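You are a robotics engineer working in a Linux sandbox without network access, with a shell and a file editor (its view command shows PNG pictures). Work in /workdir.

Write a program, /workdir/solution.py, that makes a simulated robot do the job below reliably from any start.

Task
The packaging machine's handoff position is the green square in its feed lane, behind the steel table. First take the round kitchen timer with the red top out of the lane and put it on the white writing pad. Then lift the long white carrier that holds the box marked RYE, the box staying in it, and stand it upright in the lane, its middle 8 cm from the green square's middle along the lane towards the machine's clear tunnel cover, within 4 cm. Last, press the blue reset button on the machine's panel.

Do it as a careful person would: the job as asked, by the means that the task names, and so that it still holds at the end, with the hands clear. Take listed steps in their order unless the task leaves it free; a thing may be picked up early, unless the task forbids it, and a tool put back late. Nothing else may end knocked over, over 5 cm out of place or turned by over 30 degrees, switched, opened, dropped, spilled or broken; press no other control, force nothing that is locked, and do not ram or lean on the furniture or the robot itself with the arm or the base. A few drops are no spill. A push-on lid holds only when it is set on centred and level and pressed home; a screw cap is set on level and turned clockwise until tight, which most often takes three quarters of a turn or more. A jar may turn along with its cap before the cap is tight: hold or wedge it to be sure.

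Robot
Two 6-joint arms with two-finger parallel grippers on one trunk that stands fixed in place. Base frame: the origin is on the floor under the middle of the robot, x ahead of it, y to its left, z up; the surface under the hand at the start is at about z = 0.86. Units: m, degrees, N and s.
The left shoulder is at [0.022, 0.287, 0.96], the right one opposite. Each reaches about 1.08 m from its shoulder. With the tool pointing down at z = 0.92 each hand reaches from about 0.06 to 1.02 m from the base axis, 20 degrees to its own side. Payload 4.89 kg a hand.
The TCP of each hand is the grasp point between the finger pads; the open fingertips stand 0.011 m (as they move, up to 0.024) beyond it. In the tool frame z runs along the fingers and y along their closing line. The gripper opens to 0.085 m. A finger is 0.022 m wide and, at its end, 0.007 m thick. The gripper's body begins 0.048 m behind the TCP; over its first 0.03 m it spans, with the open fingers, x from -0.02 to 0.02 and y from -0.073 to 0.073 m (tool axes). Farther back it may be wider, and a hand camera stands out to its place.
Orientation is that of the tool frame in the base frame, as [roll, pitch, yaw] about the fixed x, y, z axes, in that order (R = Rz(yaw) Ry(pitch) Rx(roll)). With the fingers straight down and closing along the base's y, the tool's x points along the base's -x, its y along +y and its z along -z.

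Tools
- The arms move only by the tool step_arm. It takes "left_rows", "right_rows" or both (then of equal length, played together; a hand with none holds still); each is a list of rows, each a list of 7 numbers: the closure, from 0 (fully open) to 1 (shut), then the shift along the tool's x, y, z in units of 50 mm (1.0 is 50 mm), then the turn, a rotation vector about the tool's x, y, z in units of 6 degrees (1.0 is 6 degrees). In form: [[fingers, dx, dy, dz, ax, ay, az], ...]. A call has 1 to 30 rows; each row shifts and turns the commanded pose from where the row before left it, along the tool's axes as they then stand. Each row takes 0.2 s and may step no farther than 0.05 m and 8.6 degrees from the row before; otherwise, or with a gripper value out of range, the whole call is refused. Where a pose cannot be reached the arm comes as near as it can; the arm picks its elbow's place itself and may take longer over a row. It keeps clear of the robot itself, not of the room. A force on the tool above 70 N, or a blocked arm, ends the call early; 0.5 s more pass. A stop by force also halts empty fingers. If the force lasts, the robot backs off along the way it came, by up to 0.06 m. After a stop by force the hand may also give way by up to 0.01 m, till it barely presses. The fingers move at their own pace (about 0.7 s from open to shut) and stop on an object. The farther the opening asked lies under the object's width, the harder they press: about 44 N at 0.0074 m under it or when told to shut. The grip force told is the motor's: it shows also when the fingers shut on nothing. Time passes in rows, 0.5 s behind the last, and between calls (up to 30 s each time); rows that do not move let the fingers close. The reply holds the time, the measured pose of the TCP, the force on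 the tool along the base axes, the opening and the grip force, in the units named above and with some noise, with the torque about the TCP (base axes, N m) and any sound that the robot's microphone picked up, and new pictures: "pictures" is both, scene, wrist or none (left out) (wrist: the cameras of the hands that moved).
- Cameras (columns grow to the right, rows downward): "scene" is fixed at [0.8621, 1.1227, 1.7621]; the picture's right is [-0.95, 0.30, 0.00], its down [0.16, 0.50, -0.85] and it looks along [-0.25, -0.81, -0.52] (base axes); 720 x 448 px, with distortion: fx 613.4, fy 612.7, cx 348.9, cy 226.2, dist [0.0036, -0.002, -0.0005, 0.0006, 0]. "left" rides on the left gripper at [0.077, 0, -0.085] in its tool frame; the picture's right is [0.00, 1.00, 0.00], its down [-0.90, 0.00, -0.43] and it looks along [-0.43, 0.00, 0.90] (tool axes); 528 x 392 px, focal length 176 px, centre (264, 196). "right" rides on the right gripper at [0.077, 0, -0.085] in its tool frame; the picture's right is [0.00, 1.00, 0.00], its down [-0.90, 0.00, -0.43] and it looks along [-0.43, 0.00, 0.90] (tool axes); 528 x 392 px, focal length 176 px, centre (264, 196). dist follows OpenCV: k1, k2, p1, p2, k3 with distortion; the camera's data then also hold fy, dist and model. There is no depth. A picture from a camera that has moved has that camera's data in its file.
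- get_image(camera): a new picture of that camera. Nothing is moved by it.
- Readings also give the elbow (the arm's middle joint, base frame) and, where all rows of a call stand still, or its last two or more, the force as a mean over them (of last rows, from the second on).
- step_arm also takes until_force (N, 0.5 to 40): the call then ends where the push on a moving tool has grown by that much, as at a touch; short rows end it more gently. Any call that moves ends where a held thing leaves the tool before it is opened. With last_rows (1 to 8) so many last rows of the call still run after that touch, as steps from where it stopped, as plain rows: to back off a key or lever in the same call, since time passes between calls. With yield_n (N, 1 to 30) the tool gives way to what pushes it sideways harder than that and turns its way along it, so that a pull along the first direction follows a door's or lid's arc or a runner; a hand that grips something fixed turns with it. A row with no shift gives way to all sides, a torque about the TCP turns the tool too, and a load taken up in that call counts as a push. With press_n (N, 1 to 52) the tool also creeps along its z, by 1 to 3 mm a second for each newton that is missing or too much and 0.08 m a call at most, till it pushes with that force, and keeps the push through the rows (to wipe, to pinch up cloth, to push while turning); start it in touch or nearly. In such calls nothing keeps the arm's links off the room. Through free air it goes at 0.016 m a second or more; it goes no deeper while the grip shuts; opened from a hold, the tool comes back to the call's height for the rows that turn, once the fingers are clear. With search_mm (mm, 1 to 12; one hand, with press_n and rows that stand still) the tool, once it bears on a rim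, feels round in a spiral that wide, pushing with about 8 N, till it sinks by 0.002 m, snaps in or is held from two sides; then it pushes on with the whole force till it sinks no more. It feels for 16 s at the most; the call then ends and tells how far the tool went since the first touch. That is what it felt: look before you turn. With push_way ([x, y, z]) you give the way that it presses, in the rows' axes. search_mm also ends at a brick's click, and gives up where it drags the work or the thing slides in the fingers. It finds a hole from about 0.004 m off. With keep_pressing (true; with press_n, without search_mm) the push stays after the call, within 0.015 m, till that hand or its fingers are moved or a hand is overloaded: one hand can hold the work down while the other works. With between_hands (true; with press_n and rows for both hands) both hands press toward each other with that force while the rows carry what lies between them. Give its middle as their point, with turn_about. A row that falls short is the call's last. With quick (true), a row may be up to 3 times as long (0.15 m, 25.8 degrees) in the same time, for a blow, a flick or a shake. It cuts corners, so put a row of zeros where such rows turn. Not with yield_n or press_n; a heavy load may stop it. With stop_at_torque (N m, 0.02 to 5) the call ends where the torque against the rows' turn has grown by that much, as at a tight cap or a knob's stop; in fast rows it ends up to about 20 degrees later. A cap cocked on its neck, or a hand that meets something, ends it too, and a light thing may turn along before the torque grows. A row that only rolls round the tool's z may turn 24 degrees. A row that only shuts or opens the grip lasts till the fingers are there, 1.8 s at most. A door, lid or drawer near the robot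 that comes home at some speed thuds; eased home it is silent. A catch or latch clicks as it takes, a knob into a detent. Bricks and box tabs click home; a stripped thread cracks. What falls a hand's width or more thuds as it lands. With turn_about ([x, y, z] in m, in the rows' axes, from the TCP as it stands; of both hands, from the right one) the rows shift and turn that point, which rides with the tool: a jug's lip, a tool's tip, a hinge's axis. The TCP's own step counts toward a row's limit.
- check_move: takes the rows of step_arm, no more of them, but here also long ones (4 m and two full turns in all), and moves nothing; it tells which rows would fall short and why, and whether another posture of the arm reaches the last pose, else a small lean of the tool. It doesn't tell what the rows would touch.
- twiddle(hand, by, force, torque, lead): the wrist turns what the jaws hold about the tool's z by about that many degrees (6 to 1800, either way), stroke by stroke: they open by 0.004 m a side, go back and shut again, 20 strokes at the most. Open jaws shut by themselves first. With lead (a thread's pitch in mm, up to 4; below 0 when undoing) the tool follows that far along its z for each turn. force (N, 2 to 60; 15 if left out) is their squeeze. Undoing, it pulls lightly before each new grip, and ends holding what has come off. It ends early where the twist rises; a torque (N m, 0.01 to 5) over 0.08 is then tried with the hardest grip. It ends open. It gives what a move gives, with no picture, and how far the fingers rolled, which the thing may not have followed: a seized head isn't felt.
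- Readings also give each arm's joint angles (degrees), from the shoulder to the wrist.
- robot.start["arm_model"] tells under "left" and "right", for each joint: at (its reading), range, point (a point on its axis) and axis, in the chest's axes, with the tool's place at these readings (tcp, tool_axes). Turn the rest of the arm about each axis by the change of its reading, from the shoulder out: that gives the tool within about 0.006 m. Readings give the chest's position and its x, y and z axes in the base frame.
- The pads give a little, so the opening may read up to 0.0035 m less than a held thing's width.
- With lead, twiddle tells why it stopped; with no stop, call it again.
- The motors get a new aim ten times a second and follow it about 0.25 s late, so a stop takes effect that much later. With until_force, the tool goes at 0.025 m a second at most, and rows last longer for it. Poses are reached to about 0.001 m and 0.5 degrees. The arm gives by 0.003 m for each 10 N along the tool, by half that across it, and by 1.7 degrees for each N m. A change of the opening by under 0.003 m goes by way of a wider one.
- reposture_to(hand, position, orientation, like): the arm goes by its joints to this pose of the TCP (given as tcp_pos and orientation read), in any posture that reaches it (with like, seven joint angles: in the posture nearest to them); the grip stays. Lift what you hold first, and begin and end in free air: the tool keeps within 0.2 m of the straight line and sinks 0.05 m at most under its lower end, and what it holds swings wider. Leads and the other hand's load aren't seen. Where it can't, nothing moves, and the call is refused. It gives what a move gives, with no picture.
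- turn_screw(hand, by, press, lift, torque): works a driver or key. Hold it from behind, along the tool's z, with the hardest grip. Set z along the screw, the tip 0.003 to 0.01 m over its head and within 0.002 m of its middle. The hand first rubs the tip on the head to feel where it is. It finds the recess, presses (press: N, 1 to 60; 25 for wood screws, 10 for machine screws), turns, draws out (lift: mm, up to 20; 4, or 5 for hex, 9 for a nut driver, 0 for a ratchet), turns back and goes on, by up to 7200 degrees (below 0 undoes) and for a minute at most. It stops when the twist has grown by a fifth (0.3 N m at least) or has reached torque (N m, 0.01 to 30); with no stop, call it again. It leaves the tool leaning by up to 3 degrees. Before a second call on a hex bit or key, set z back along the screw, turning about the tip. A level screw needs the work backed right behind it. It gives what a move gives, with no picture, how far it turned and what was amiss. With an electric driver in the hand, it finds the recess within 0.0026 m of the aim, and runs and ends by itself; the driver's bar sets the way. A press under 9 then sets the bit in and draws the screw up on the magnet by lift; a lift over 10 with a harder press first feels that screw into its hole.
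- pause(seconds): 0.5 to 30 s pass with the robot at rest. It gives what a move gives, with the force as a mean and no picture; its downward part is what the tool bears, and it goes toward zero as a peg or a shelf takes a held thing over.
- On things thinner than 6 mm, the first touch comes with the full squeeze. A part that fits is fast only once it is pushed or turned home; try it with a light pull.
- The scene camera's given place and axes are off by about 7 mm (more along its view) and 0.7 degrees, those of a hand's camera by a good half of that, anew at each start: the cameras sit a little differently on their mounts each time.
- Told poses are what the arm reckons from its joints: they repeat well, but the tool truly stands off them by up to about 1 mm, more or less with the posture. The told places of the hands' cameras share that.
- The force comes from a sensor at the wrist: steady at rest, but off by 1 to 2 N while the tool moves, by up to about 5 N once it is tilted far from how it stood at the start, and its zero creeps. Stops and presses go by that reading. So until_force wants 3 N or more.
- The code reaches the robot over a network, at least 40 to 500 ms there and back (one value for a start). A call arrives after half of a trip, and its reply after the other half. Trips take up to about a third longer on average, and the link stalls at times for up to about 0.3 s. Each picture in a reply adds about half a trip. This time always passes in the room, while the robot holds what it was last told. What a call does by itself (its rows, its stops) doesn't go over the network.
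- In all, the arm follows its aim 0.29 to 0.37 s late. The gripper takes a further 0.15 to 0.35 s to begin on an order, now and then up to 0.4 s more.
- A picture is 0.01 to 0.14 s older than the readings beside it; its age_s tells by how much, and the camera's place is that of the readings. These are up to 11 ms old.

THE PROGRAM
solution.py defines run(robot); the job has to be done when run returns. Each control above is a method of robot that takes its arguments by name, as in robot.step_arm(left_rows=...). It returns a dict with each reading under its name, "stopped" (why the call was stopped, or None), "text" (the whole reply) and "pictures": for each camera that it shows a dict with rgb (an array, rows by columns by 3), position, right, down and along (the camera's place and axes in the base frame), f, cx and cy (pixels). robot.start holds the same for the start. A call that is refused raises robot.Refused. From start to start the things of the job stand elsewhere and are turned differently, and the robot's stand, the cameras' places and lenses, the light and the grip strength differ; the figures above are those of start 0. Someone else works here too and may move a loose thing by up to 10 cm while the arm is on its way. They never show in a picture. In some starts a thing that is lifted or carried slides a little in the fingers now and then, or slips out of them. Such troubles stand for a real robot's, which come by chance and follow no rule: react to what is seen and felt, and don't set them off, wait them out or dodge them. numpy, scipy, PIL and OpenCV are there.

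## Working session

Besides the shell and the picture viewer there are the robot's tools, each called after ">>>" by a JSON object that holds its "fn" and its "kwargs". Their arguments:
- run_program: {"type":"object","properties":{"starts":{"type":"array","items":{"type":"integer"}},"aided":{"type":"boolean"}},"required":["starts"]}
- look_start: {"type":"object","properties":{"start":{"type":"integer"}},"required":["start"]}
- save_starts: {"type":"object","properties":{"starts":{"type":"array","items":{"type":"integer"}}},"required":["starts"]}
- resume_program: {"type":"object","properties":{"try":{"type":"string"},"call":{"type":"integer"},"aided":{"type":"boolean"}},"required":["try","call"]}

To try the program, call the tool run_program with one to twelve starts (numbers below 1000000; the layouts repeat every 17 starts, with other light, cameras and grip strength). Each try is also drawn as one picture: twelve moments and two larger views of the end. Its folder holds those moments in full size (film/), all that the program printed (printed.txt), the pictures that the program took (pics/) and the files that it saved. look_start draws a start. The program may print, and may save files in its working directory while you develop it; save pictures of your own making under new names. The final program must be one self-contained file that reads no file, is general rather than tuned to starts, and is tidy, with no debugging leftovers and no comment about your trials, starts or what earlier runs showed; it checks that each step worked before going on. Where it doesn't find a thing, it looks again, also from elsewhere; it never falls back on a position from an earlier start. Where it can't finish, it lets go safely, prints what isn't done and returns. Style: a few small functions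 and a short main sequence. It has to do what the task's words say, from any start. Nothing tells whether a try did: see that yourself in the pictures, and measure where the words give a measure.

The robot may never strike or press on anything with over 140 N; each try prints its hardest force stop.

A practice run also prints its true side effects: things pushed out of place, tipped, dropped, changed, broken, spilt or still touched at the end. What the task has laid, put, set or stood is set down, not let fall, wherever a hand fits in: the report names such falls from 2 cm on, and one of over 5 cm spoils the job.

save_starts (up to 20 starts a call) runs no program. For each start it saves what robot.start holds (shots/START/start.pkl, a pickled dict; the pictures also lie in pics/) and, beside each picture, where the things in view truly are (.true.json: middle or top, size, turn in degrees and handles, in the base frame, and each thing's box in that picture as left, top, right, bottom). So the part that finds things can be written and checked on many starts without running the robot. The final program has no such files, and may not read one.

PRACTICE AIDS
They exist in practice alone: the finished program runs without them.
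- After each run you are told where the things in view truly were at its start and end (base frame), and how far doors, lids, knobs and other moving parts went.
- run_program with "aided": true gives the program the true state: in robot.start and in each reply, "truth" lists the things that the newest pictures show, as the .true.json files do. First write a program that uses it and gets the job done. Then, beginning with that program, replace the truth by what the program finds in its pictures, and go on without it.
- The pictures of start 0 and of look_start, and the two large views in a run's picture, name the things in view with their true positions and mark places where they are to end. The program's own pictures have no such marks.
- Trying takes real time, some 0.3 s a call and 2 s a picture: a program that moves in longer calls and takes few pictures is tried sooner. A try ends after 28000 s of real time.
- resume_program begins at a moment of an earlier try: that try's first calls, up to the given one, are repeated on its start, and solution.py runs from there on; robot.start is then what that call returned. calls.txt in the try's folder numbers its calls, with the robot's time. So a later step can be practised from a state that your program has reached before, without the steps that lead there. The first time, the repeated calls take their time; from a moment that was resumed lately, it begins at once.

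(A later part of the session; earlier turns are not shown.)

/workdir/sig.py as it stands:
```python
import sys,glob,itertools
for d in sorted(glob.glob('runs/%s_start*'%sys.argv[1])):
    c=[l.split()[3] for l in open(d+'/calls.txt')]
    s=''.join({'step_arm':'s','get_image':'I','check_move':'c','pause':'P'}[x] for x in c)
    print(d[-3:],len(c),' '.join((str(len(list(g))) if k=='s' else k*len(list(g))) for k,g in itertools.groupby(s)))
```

>>> {"fn": "run_program", "kwargs": {"starts": [320,321,322,323,324,325,326,327,328,329]}}

```text
start 320: the program ran to its end; ended at 141 s after 80 calls; force stops 0; side effects: none; picture: runs/039_start320/film.png
truly, at the start (base frame, m): kitchen timer middle [0.917, -0.27, 0.917], turned -71.0 degrees; writing pad middle [0.318, 0.069, 0.864], turned -114.0 degrees; walled loaf carrier middle [0.545, -0.152, 0.929], turned 0.0 degrees; packaging machine handoff position top [0.88, -0.27, 0.9], turned -90.0 degrees; packaging machine reset button middle [1.054, -0.03, 1.04], slid to -0.0 (shut 0.0, open 0.004); small white bread box middle [0.62, 0.21, 0.915], turned -92.0 degrees; small rye bread box middle [0.55, -0.15, 0.92], turned -90.0 degrees
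truly, at the end (base frame, m): kitchen timer middle [0.318, 0.069, 0.885], turned -45.0 degrees; writing pad middle [0.318, 0.069, 0.864], turned -114.0 degrees; walled loaf carrier middle [0.878, -0.192, 0.969], turned 0.0 degrees; packaging machine handoff position top [0.88, -0.27, 0.9], turned -90.0 degrees; packaging machine reset button middle [1.054, -0.03, 1.04], slid to -0.0 (shut 0.0, open 0.004); bread block middle [0.6, -0.6, 0.919]; tunnel guard lid middle [0.753, 0.55, 1.039], turned to -0.0 degrees (shut 0.0, open 195.0)
truly, parts that move: packaging machine reset button slides from 0 (shut) to 4 (open) mm: -0 at the start, -0 to 3.5 on the way, -0 at the end; tunnel guard lid turns from 0 (shut) to 195 (open) degrees: -0 at the start, -0 to -0 on the way, -0 at the end; packaging machine emergency stop slides from 0 (shut) to 8 (open) mm: 0 at the start, 0 to 0 on the way, 0 at the end; counter clear button slides from 0 (shut) to 4 (open) mm: -0 at the start, -0 to -0 on the way, -0 at the end; heater switch turns from -35 (shut) to 35 (open) degrees: 35 at the start, 35 to 35 on the way, 35 at the end; packaging machine stop button slides from 0 (shut) to 4 (open) mm: -0 at the start, -0 to -0 on the way, -0 at the end; dial turns from 0 (shut) to 355 (open) degrees: 0 at the start, 0 to 0.1 on the way, 0.1 at the end; tool drawer slides from 0 (shut) to 360 (open) mm: 0 at the start, 0 to 0 on the way, 0 at the end

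start 321: the program ran to its end; ended at 140 s after 71 calls; force stops 0; side effects: none; picture: runs/039_start321/film.png
truly, at the start (base frame, m): kitchen timer middle [0.83, -0.201, 0.917], turned 153.0 degrees; writing pad middle [0.334, 0.164, 0.864], turned -5.0 degrees; walled loaf carrier middle [0.51, -0.202, 0.929], turned 0.0 degrees; packaging machine handoff position top [0.88, -0.27, 0.9], turned -90.0 degrees; packaging machine reset button middle [1.054, -0.03, 1.04], slid to -0.0 (shut 0.0, open 0.004); small rye bread box middle [0.515, -0.2, 0.92], turned -90.0 degrees; small white bread box middle [0.585, 0.16, 0.915], turned -92.0 degrees
truly, at the end (base frame, m): kitchen timer middle [0.334, 0.162, 0.885], turned 174.0 degrees; writing pad middle [0.334, 0.164, 0.864], turned -5.0 degrees; walled loaf carrier middle [0.878, -0.19, 0.969], turned 0.0 degrees; packaging machine reset button middle [1.054, -0.03, 1.04], slid to -0.0 (shut 0.0, open 0.004); bread block middle [0.6, -0.6, 0.919]; tunnel guard lid middle [0.753, 0.55, 1.039], turned to -0.0 degrees (shut 0.0, open 195.0)
truly, parts that move: packaging machine reset button slides from 0 (shut) to 4 (open) mm: -0 at the start, -0 to 3.4 on the way, -0 at the end; tunnel guard lid turns from 0 (shut) to 195 (open) degrees: -0 at the start, -0 to -0 on the way, -0 at the end; dial turns from 0 (shut) to 355 (open) degrees: 0 at the start, 0 to 0 on the way, -0 at the end; packaging machine emergency stop slides from 0 (shut) to 8 (open) mm: 0 at the start, 0 to 0 on the way, 0 at the end; feed pusher slides from 0 (shut) to 1280 (open) mm: 0 at the start, 0 to 0 on the way, 0 at the end; packaging machine start button slides from 0 (shut) to 4 (open) mm: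 -0 at the start, -0 to -0 on the way, -0 at the end; packaging machine stop button slides from 0 (shut) to 4 (open) mm: -0 at the start, -0 to -0 on the way, -0 at the end; counter clear button slides from 0 (shut) to 4 (open) mm: -0 at the start, -0 to -0 on the way, -0 at the end

start 322: the program ran to its end; ended at 133 s after 73 calls; force stops 0; side effects: none; picture: runs/039_start322/film.png
truly, at the start (base frame, m): kitchen timer middle [0.903, -0.188, 0.917], turned -9.0 degrees; writing pad middle [0.39, 0.214, 0.864], turned 3.0 degrees; walled loaf carrier middle [0.491, -0.151, 0.929], turned 0.0 degrees; packaging machine handoff position top [0.88, -0.22, 0.9], turned -90.0 degrees; packaging machine reset button middle [1.054, 0.02, 1.04], slid to -0.0 (shut 0.0, open 0.004); small white bread box middle [0.566, 0.21, 0.915], turned -92.0 degrees
truly, at the end (base frame, m): kitchen timer middle [0.389, 0.213, 0.885], turned 18.0 degrees; writing pad middle [0.39, 0.214, 0.864], turned 3.0 degrees; walled loaf carrier middle [0.883, -0.139, 0.969], turned 0.0 degrees; packaging machine reset button middle [1.054, 0.02, 1.04], slid to -0.0 (shut 0.0, open 0.004); bread block middle [0.6, -0.55, 0.919]; tunnel guard lid middle [0.753, 0.6, 1.039], turned to -0.0 degrees (shut 0.0, open 195.0)
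truly, parts that move: packaging machine reset button slides from 0 (shut) to 4 (open) mm: -0 at the start, -0 to 3.5 on the way, -0 at the end; tunnel guard lid turns from 0 (shut) to 195 (open) degrees: -0 at the start, -0 to -0 on the way, -0 at the end; dial turns from 0 (shut) to 355 (open) degrees: 0 at the start, 0 to 2.5 on the way, 1 at the end; packaging machine emergency stop slides from 0 (shut) to 8 (open) mm: 0 at the start, 0 to 0 on the way, 0 at the end; feed pusher slides from 0 (shut) to 1280 (open) mm: 0 at the start, 0 to 0 on the way, 0 at the end; packaging machine start button slides from 0 (shut) to 4 (open) mm: -0 at the start, -0 to -0 on the way, -0 at the end; packaging machine stop button slides from 0 (shut) to 4 (open) mm: -0 at the start, -0 to -0 on the way, -0 at the end; counter clear button slides from 0 (shut) to 4 (open) mm: -0 at the start, -0 to -0 on the way, -0 at the end

start 323: the program ran to its end; ended at 226 s after 131 calls; force stops 0; side effects: none; picture: runs/039_start323/film.png
truly, at the start (base frame, m): kitchen timer middle [0.909, -0.264, 0.917], turned -173.0 degrees; writing pad middle [0.28, 0.215, 0.864], turned 8.0 degrees; walled loaf carrier middle [0.462, -0.151, 0.929], turned 0.0 degrees; packaging machine handoff position top [0.88, -0.22, 0.9], turned -90.0 degrees; packaging machine reset button middle [1.054, 0.02, 1.04], slid to -0.0 (shut 0.0, open 0.004); small rye bread box middle [0.467, -0.15, 0.92], turned -90.0 degrees; small white bread box middle [0.537, 0.21, 0.915], turned -92.0 degrees; bread block middle [0.6, -0.55, 0.919]
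truly, at the end (base frame, m): walled loaf carrier middle [0.877, -0.141, 0.969], turned 0.0 degrees; packaging machine handoff position top [0.88, -0.22, 0.9], turned -90.0 degrees; packaging machine reset button middle [1.054, 0.02, 1.04], slid to -0.0 (shut 0.0, open 0.004); bread block middle [0.6, -0.55, 0.919]; tunnel guard lid middle [0.753, 0.6, 1.039], turned to -0.0 degrees (shut 0.0, open 195.0)
truly, parts that move: packaging machine reset button slides from 0 (shut) to 4 (open) mm: -0 at the start, -0 to 3.1 on the way, -0 at the end; tunnel guard lid turns from 0 (shut) to 195 (open) degrees: -0 at the start, -0 to -0 on the way, -0 at the end; tool drawer slides from 0 (shut) to 360 (open) mm: 0 at the start, 0 to 0 on the way, 0 at the end; dial turns from 0 (shut) to 355 (open) degrees: 0 at the start, 0 to 2.2 on the way, 1 at the end; packaging machine emergency stop slides from 0 (shut) to 8 (open) mm: 0 at the start, 0 to 0 on the way, 0 at the end; feed pusher slides from 0 (shut) to 1280 (open) mm: 0 at the start, 0 to 0 on the way, 0 at the end; packaging machine start button slides from 0 (shut) to 4 (open) mm: -0 at the start, -0 to -0 on the way, -0 at the end; packaging machine stop button slides from 0 (shut) to 4 (open) mm: -0 at the start, -0 to -0 on the way, -0 at the end

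start 324: the program ran to its end; ended at 124 s after 70 calls; force stops 0; side effects: none; picture: runs/039_start324/film.png
truly, at the start (base frame, m): kitchen timer middle [0.915, -0.294, 0.917], turned -124.0 degrees; writing pad middle [0.303, 0.149, 0.864], turned 149.0 degrees; walled loaf carrier middle [0.545, -0.117, 0.929], turned 0.0 degrees; packaging machine handoff position top [0.88, -0.27, 0.9], turned -90.0 degrees; packaging machine reset button middle [1.054, -0.03, 1.04], slid to -0.0 (shut 0.0, open 0.004); small white bread box middle [0.62, 0.245, 0.915], turned -92.0 degrees; small rye bread box middle [0.55, -0.115, 0.92], turned -90.0 degrees
truly, at the end (base frame, m): kitchen timer middle [0.303, 0.149, 0.885], turned -96.0 degrees; writing pad middle [0.303, 0.149, 0.864], turned 149.0 degrees; walled loaf carrier middle [0.879, -0.191, 0.969], turned 0.0 degrees; packaging machine reset button middle [1.054, -0.03, 1.04], slid to -0.0 (shut 0.0, open 0.004); bread block middle [0.6, -0.6, 0.919]; tunnel guard lid middle [0.753, 0.55, 1.039], turned to -0.0 degrees (shut 0.0, open 195.0)
truly, parts that move: packaging machine reset button slides from 0 (shut) to 4 (open) mm: -0 at the start, -0 to 3.5 on the way, -0 at the end; tunnel guard lid turns from 0 (shut) to 195 (open) degrees: -0 at the start, -0 to -0 on the way, -0 at the end; tool drawer slides from 0 (shut) to 360 (open) mm: 0 at the start, 0 to 0 on the way, 0 at the end; dial turns from 0 (shut) to 355 (open) degrees: 0 at the start, 0 to 0 on the way, -0 at the end; packaging machine emergency stop slides from 0 (shut) to 8 (open) mm: 0 at the start, 0 to 0 on the way, 0 at the end; feed pusher slides from 0 (shut) to 1280 (open) mm: 0 at the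 start, 0 to 0 on the way, 0 at the end; packaging machine start button slides from 0 (shut) to 4 (open) mm: -0 at the start, -0 to -0 on the way, -0 at the end; packaging machine stop button slides from 0 (shut) to 4 (open) mm: -0 at the start, -0 to -0 on the way, -0 at the end

start 325: the program ran to its end; ended at 125 s after 71 calls; force stops 0; side effects: none; picture: runs/039_start325/film.png
truly, at the start (base frame, m): kitchen timer middle [0.911, -0.39, 0.917], turned -118.0 degrees; writing pad middle [0.296, -0.054, 0.864], turned 102.0 degrees; walled loaf carrier middle [0.612, -0.252, 0.929], turned 0.0 degrees; packaging machine handoff position top [0.88, -0.32, 0.9], turned -90.0 degrees; packaging machine reset button middle [1.054, -0.08, 1.04], slid to -0.0 (shut 0.0, open 0.004); small rye bread box middle [0.617, -0.25, 0.92], turned -90.0 degrees
truly, at the end (base frame, m): kitchen timer middle [0.3, -0.056, 0.885], turned -97.0 degrees; writing pad middle [0.296, -0.054, 0.864], turned 102.0 degrees; walled loaf carrier middle [0.877, -0.242, 0.969], turned 1.0 degrees; packaging machine handoff position top [0.88, -0.32, 0.9], turned -90.0 degrees; packaging machine reset button middle [1.054, -0.08, 1.04], slid to -0.0 (shut 0.0, open 0.004); bread block middle [0.6, -0.65, 0.919]; tunnel guard lid middle [0.753, 0.5, 1.039], turned to -0.0 degrees (shut 0.0, open 195.0)
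truly, parts that move: packaging machine reset button slides from 0 (shut) to 4 (open) mm: -0 at the start, -0 to 3.4 on the way, -0 at the end; tunnel guard lid turns from 0 (shut) to 195 (open) degrees: -0 at the start, -0 to -0 on the way, -0 at the end; tool drawer slides from 0 (shut) to 360 (open) mm: 0 at the start, 0 to 0 on the way, 0 at the end; dial turns from 0 (shut) to 355 (open) degrees: 0 at the start, 0 to 0.1 on the way, 0.1 at the end; packaging machine emergency stop slides from 0 (shut) to 8 (open) mm: 0 at the start, 0 to 0 on the way, 0 at the end; feed pusher slides from 0 (shut) to 1280 (open) mm: 0 at the start, 0 to 0 on the way, 0 at the end; packaging machine start button slides from 0 (shut) to 4 (open) mm: -0 at the start, -0 to -0 on the way, -0 at the end; packaging machine stop button slides from 0 (shut) to 4 (open) mm: -0 at the start, -0 to -0 on the way, -0 at the end

start 326: the program ran to its end; ended at 168 s after 87 calls; force stops 0; side effects: none; picture: runs/039_start326/film.png
truly, at the start (base frame, m): kitchen timer middle [0.909, -0.341, 0.917], turned 132.0 degrees; writing pad middle [0.322, -0.007, 0.864], turned -113.0 degrees; walled loaf carrier middle [0.545, -0.314, 0.929], turned 0.0 degrees; packaging machine handoff position top [0.88, -0.27, 0.9], turned -90.0 degrees; packaging machine reset button middle [1.054, -0.03, 1.04], slid to -0.0 (shut 0.0, open 0.004); small rye bread box middle [0.55, -0.313, 0.92], turned -90.0 degrees; small white bread box middle [0.62, 0.047, 0.915], turned -92.0 degrees; bread block middle [0.6, -0.6, 0.919]
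truly, at the end (base frame, m): kitchen timer middle [0.323, -0.008, 0.885], turned 156.0 degrees; writing pad middle [0.322, -0.007, 0.864], turned -113.0 degrees; walled loaf carrier middle [0.875, -0.188, 0.969], turned 0.0 degrees; packaging machine reset button middle [1.054, -0.03, 1.04], slid to -0.0 (shut 0.0, open 0.004); bread block middle [0.6, -0.6, 0.919]
truly, parts that move: packaging machine reset button slides from 0 (shut) to 4 (open) mm: -0 at the start, -0 to 3.5 on the way, -0 at the end; tunnel guard lid turns from 0 (shut) to 195 (open) degrees: -0 at the start, -0 to -0 on the way, -0 at the end; tool drawer slides from 0 (shut) to 360 (open) mm: 0 at the start, 0 to 0 on the way, 0 at the end; dial turns from 0 (shut) to 355 (open) degrees: 0 at the start, 0 to 8 on the way, 4.6 at the end; packaging machine emergency stop slides from 0 (shut) to 8 (open) mm: 0 at the start, 0 to 0 on the way, 0 at the end; feed pusher slides from 0 (shut) to 1280 (open) mm: 0 at the start, 0 to 0 on the way, 0 at the end; packaging machine start button slides from 0 (shut) to 4 (open) mm: -0 at the start, -0 to -0 on the way, -0 at the end; packaging machine stop button slides from 0 (shut) to 4 (open) mm: -0 at the start, -0 to -0 on the way, -0 at the end

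start 327: the program ran to its end; ended at 130 s after 72 calls; force stops 0; side effects: none; picture: runs/039_start327/film.png
truly, at the start (base frame, m): kitchen timer middle [0.885, -0.289, 0.917], turned -48.0 degrees; writing pad middle [0.421, 0.165, 0.864], turned 31.0 degrees; walled loaf carrier middle [0.545, -0.271, 0.929], turned 0.0 degrees; packaging machine handoff position top [0.88, -0.27, 0.9], turned -90.0 degrees; packaging machine reset button middle [1.054, -0.03, 1.04], slid to -0.0 (shut 0.0, open 0.004); small rye bread box middle [0.55, -0.27, 0.92], turned -90.0 degrees; small white bread box middle [0.62, 0.09, 0.915], turned -92.0 degrees; bread block middle [0.6, -0.6, 0.919]
truly, at the end (base frame, m): writing pad middle [0.421, 0.165, 0.864], turned 31.0 degrees; walled loaf carrier middle [0.88, -0.19, 0.969], turned 1.0 degrees; packaging machine reset button middle [1.054, -0.03, 1.04], slid to -0.0 (shut 0.0, open 0.004); bread block middle [0.6, -0.6, 0.919]; tunnel guard lid middle [0.753, 0.55, 1.039], turned to -0.0 degrees (shut 0.0, open 195.0)
truly, parts that move: packaging machine reset button slides from 0 (shut) to 4 (open) mm: -0 at the start, -0 to 3.4 on the way, -0 at the end; tunnel guard lid turns from 0 (shut) to 195 (open) degrees: -0 at the start, -0 to -0 on the way, -0 at the end; tool drawer slides from 0 (shut) to 360 (open) mm: 0 at the start, 0 to 0 on the way, 0 at the end; dial turns from 0 (shut) to 355 (open) degrees: 0 at the start, 0 to 0 on the way, -0 at the end; packaging machine emergency stop slides from 0 (shut) to 8 (open) mm: 0 at the start, 0 to 0 on the way, 0 at the end; feed pusher slides from 0 (shut) to 1280 (open) mm: 0 at the start, 0 to 0 on the way, 0 at the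 end; packaging machine start button slides from 0 (shut) to 4 (open) mm: -0 at the start, -0 to -0 on the way, -0 at the end; packaging machine stop button slides from 0 (shut) to 4 (open) mm: -0 at the start, -0 to -0 on the way, -0 at the end

start 328: the program ran to its end; ended at 197 s after 119 calls; force stops 0; side effects: none; picture: runs/039_start328/film.png
truly, at the start (base frame, m): kitchen timer middle [0.917, -0.248, 0.917], turned -19.0 degrees; writing pad middle [0.445, 0.08, 0.864], turned 8.0 degrees; walled loaf carrier middle [0.545, -0.243, 0.929], turned 0.0 degrees; packaging machine handoff position top [0.88, -0.22, 0.9], turned -90.0 degrees; packaging machine reset button middle [1.054, 0.02, 1.04], slid to -0.0 (shut 0.0, open 0.004); small rye bread box middle [0.55, -0.241, 0.92], turned -90.0 degrees; bread block middle [0.6, -0.55, 0.919]; small white bread box middle [0.62, 0.119, 0.915], turned -92.0 degrees
truly, at the end (base frame, m): kitchen timer middle [0.442, 0.081, 0.885], turned -11.0 degrees; writing pad middle [0.445, 0.08, 0.864], turned 8.0 degrees; walled loaf carrier middle [0.876, -0.138, 0.969], turned 0.0 degrees; packaging machine reset button middle [1.054, 0.02, 1.04], slid to -0.0 (shut 0.0, open 0.004); bread block middle [0.6, -0.55, 0.919]
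truly, parts that move: packaging machine reset button slides from 0 (shut) to 4 (open) mm: -0 at the start, -0 to 3.1 on the way, -0 at the end; tunnel guard lid turns from 0 (shut) to 195 (open) degrees: -0 at the start, -0 to -0 on the way, -0 at the end; tool drawer slides from 0 (shut) to 360 (open) mm: 0 at the start, 0 to 0 on the way, 0 at the end; dial turns from 0 (shut) to 355 (open) degrees: 0 at the start, 0 to 0.6 on the way, 0.5 at the end; packaging machine emergency stop slides from 0 (shut) to 8 (open) mm: 0 at the start, 0 to 0 on the way, 0 at the end; feed pusher slides from 0 (shut) to 1280 (open) mm: 0 at the start, 0 to 0 on the way, 0 at the end; packaging machine start button slides from 0 (shut) to 4 (open) mm: -0 at the start, -0 to -0 on the way, -0 at the end; packaging machine stop button slides from 0 (shut) to 4 (open) mm: -0 at the start, -0 to -0 on the way, -0 at the end

start 329: the program ran to its end; ended at 162 s after 98 calls; force stops 0; side effects: none; picture: runs/039_start329/film.png
truly, at the start (base frame, m): kitchen timer middle [0.873, -0.218, 0.917], turned 16.0 degrees; writing pad middle [0.454, 0.077, 0.864], turned 8.0 degrees; walled loaf carrier middle [0.545, -0.255, 0.929], turned 0.0 degrees; packaging machine handoff position top [0.88, -0.27, 0.9], turned -90.0 degrees; packaging machine reset button middle [1.054, -0.03, 1.04], slid to -0.0 (shut 0.0, open 0.004); small rye bread box middle [0.55, -0.254, 0.92], turned -90.0 degrees; small white bread box middle [0.62, 0.106, 0.915], turned -92.0 degrees; bread block middle [0.6, -0.6, 0.919]
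truly, at the end (base frame, m): kitchen timer middle [0.455, 0.08, 0.885], turned 28.0 degrees; writing pad middle [0.454, 0.077, 0.864], turned 8.0 degrees; walled loaf carrier middle [0.878, -0.188, 0.969], turned 0.0 degrees; packaging machine handoff position top [0.88, -0.27, 0.9], turned -90.0 degrees; packaging machine reset button middle [1.054, -0.03, 1.04], slid to -0.0 (shut 0.0, open 0.004); bread block middle [0.6, -0.6, 0.919]; tunnel guard lid middle [0.753, 0.55, 1.039], turned to -0.0 degrees (shut 0.0, open 195.0)
truly, parts that move: packaging machine reset button slides from 0 (shut) to 4 (open) mm: -0 at the start, -0 to 3.5 on the way, -0 at the end; tunnel guard lid turns from 0 (shut) to 195 (open) degrees: -0 at the start, -0 to -0 on the way, -0 at the end; dial turns from 0 (shut) to 355 (open) degrees: 0 at the start, 0 to 0.9 on the way, 0.3 at the end; packaging machine emergency stop slides from 0 (shut) to 8 (open) mm: 0 at the start, 0 to 0 on the way, 0 at the end; feed pusher slides from 0 (shut) to 1280 (open) mm: 0 at the start, 0 to 0 on the way, 0 at the end; packaging machine start button slides from 0 (shut) to 4 (open) mm: -0 at the start, -0 to -0 on the way, -0 at the end; packaging machine stop button slides from 0 (shut) to 4 (open) mm: -0 at the start, -0 to -0 on the way, -0 at the end; counter clear button slides from 0 (shut) to 4 (open) mm: -0 at the start, -0 to -0 on the way, -0 at the end
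```

```bash
cd /workdir && python3 sig.py 039; ls runs/039_start323/pics/*.png | xargs -n1 basename | tr '\n' ' '; echo; ls runs/039_start327/pics/*.png | xargs -n1 basename | tr '\n' ' '
```

```text
320 80 1 I 1 II 1 II 1 II 1 II 1 II 1 I 1 I 1 I 1 I c 2 I 7 I c 8 I 1 I 2 II 13 II 3 I 1 I 6
321 71 1 I 1 II 1 II 1 I 1 I 1 I 1 I c 2 I 7 I c 8 I 1 I 2 II 13 II 3 I 1 I 6
322 73 1 I 1 II 1 II 1 I 1 I 1 I 1 I c 2 I 7 I c 8 I 1 I 2 II 15 II 3 I 1 I 6
323 131 1 I 1 II 1 II 1 I 1 I 1 I 1 I c 2 I 7 I c 7 I 1 I 2 II 13 II 11 II 16 II 13 II 13 II 3 I 1 I 6
324 70 1 I 1 II 1 II 1 I 1 I 1 I 1 I c 2 I 7 I c 7 I 1 I 2 II 13 II 3 I 1 I 6
325 71 1 I 1 II 1 II 1 I 1 I 1 I 1 I c 2 I 7 II c 7 I 1 I 2 II 13 II 3 I 1 I 6
326 87 1 I 1 II 1 II 1 I 1 I 1 I 1 I c 2 I 3 I 1 I 1 I c 2 I 7 I c 7 I 1 I 2 II 18 II 3 I 1 I 6
327 72 1 I 1 II 1 II 1 I 1 I 1 I 1 I c 2 I 7 I c 8 I 1 I 2 II 14 II 3 I 1 I 6
328 119 1 I 1 II 1 II 1 I 1 I 1 I 1 I c 2 I 3 I 1 I 1 I c 2 I 2 P 3 I 1 I 1 I c 2 I 2 P 3 I 1 I 1 I c 2 I 7 I c 7 I 1 I 2 II 20 II 3 I 1 I 6
329 98 1 I 1 II 1 II 1 I 1 I 1 I 1 I c 2 I 7 I c 8 I 1 I 2 II 11 II 11 II 14 II 3 I 1 I 6
000_left.png 000_right.png 000_scene.png 002_scene.png 004_right.png 005_scene.png 007_right.png 008_scene.png 010_right.png 012_right.png 015_right.png 017_right.png 022_right.png 032_right.png 044_right.png 046_right.png 050_left.png 051_right.png 069_left.png 070_right.png 085_left.png 086_right.png 107_left.png 108_right.png 125_left.png 126_right.png 143_left.png 144_right.png 149_left.png 151_left.png 
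000_left.png 000_right.png 000_scene.png 002_scene.png 004_right.png 005_scene.png 007_right.png 008_scene.png 010_right.png 012_right.png 015_right.png 017_right.png 022_right.png 032_right.png 045_right.png 047_right.png 051_left.png 052_right.png 073_left.png 074_right.png 079_right.png 082_right.png 
```

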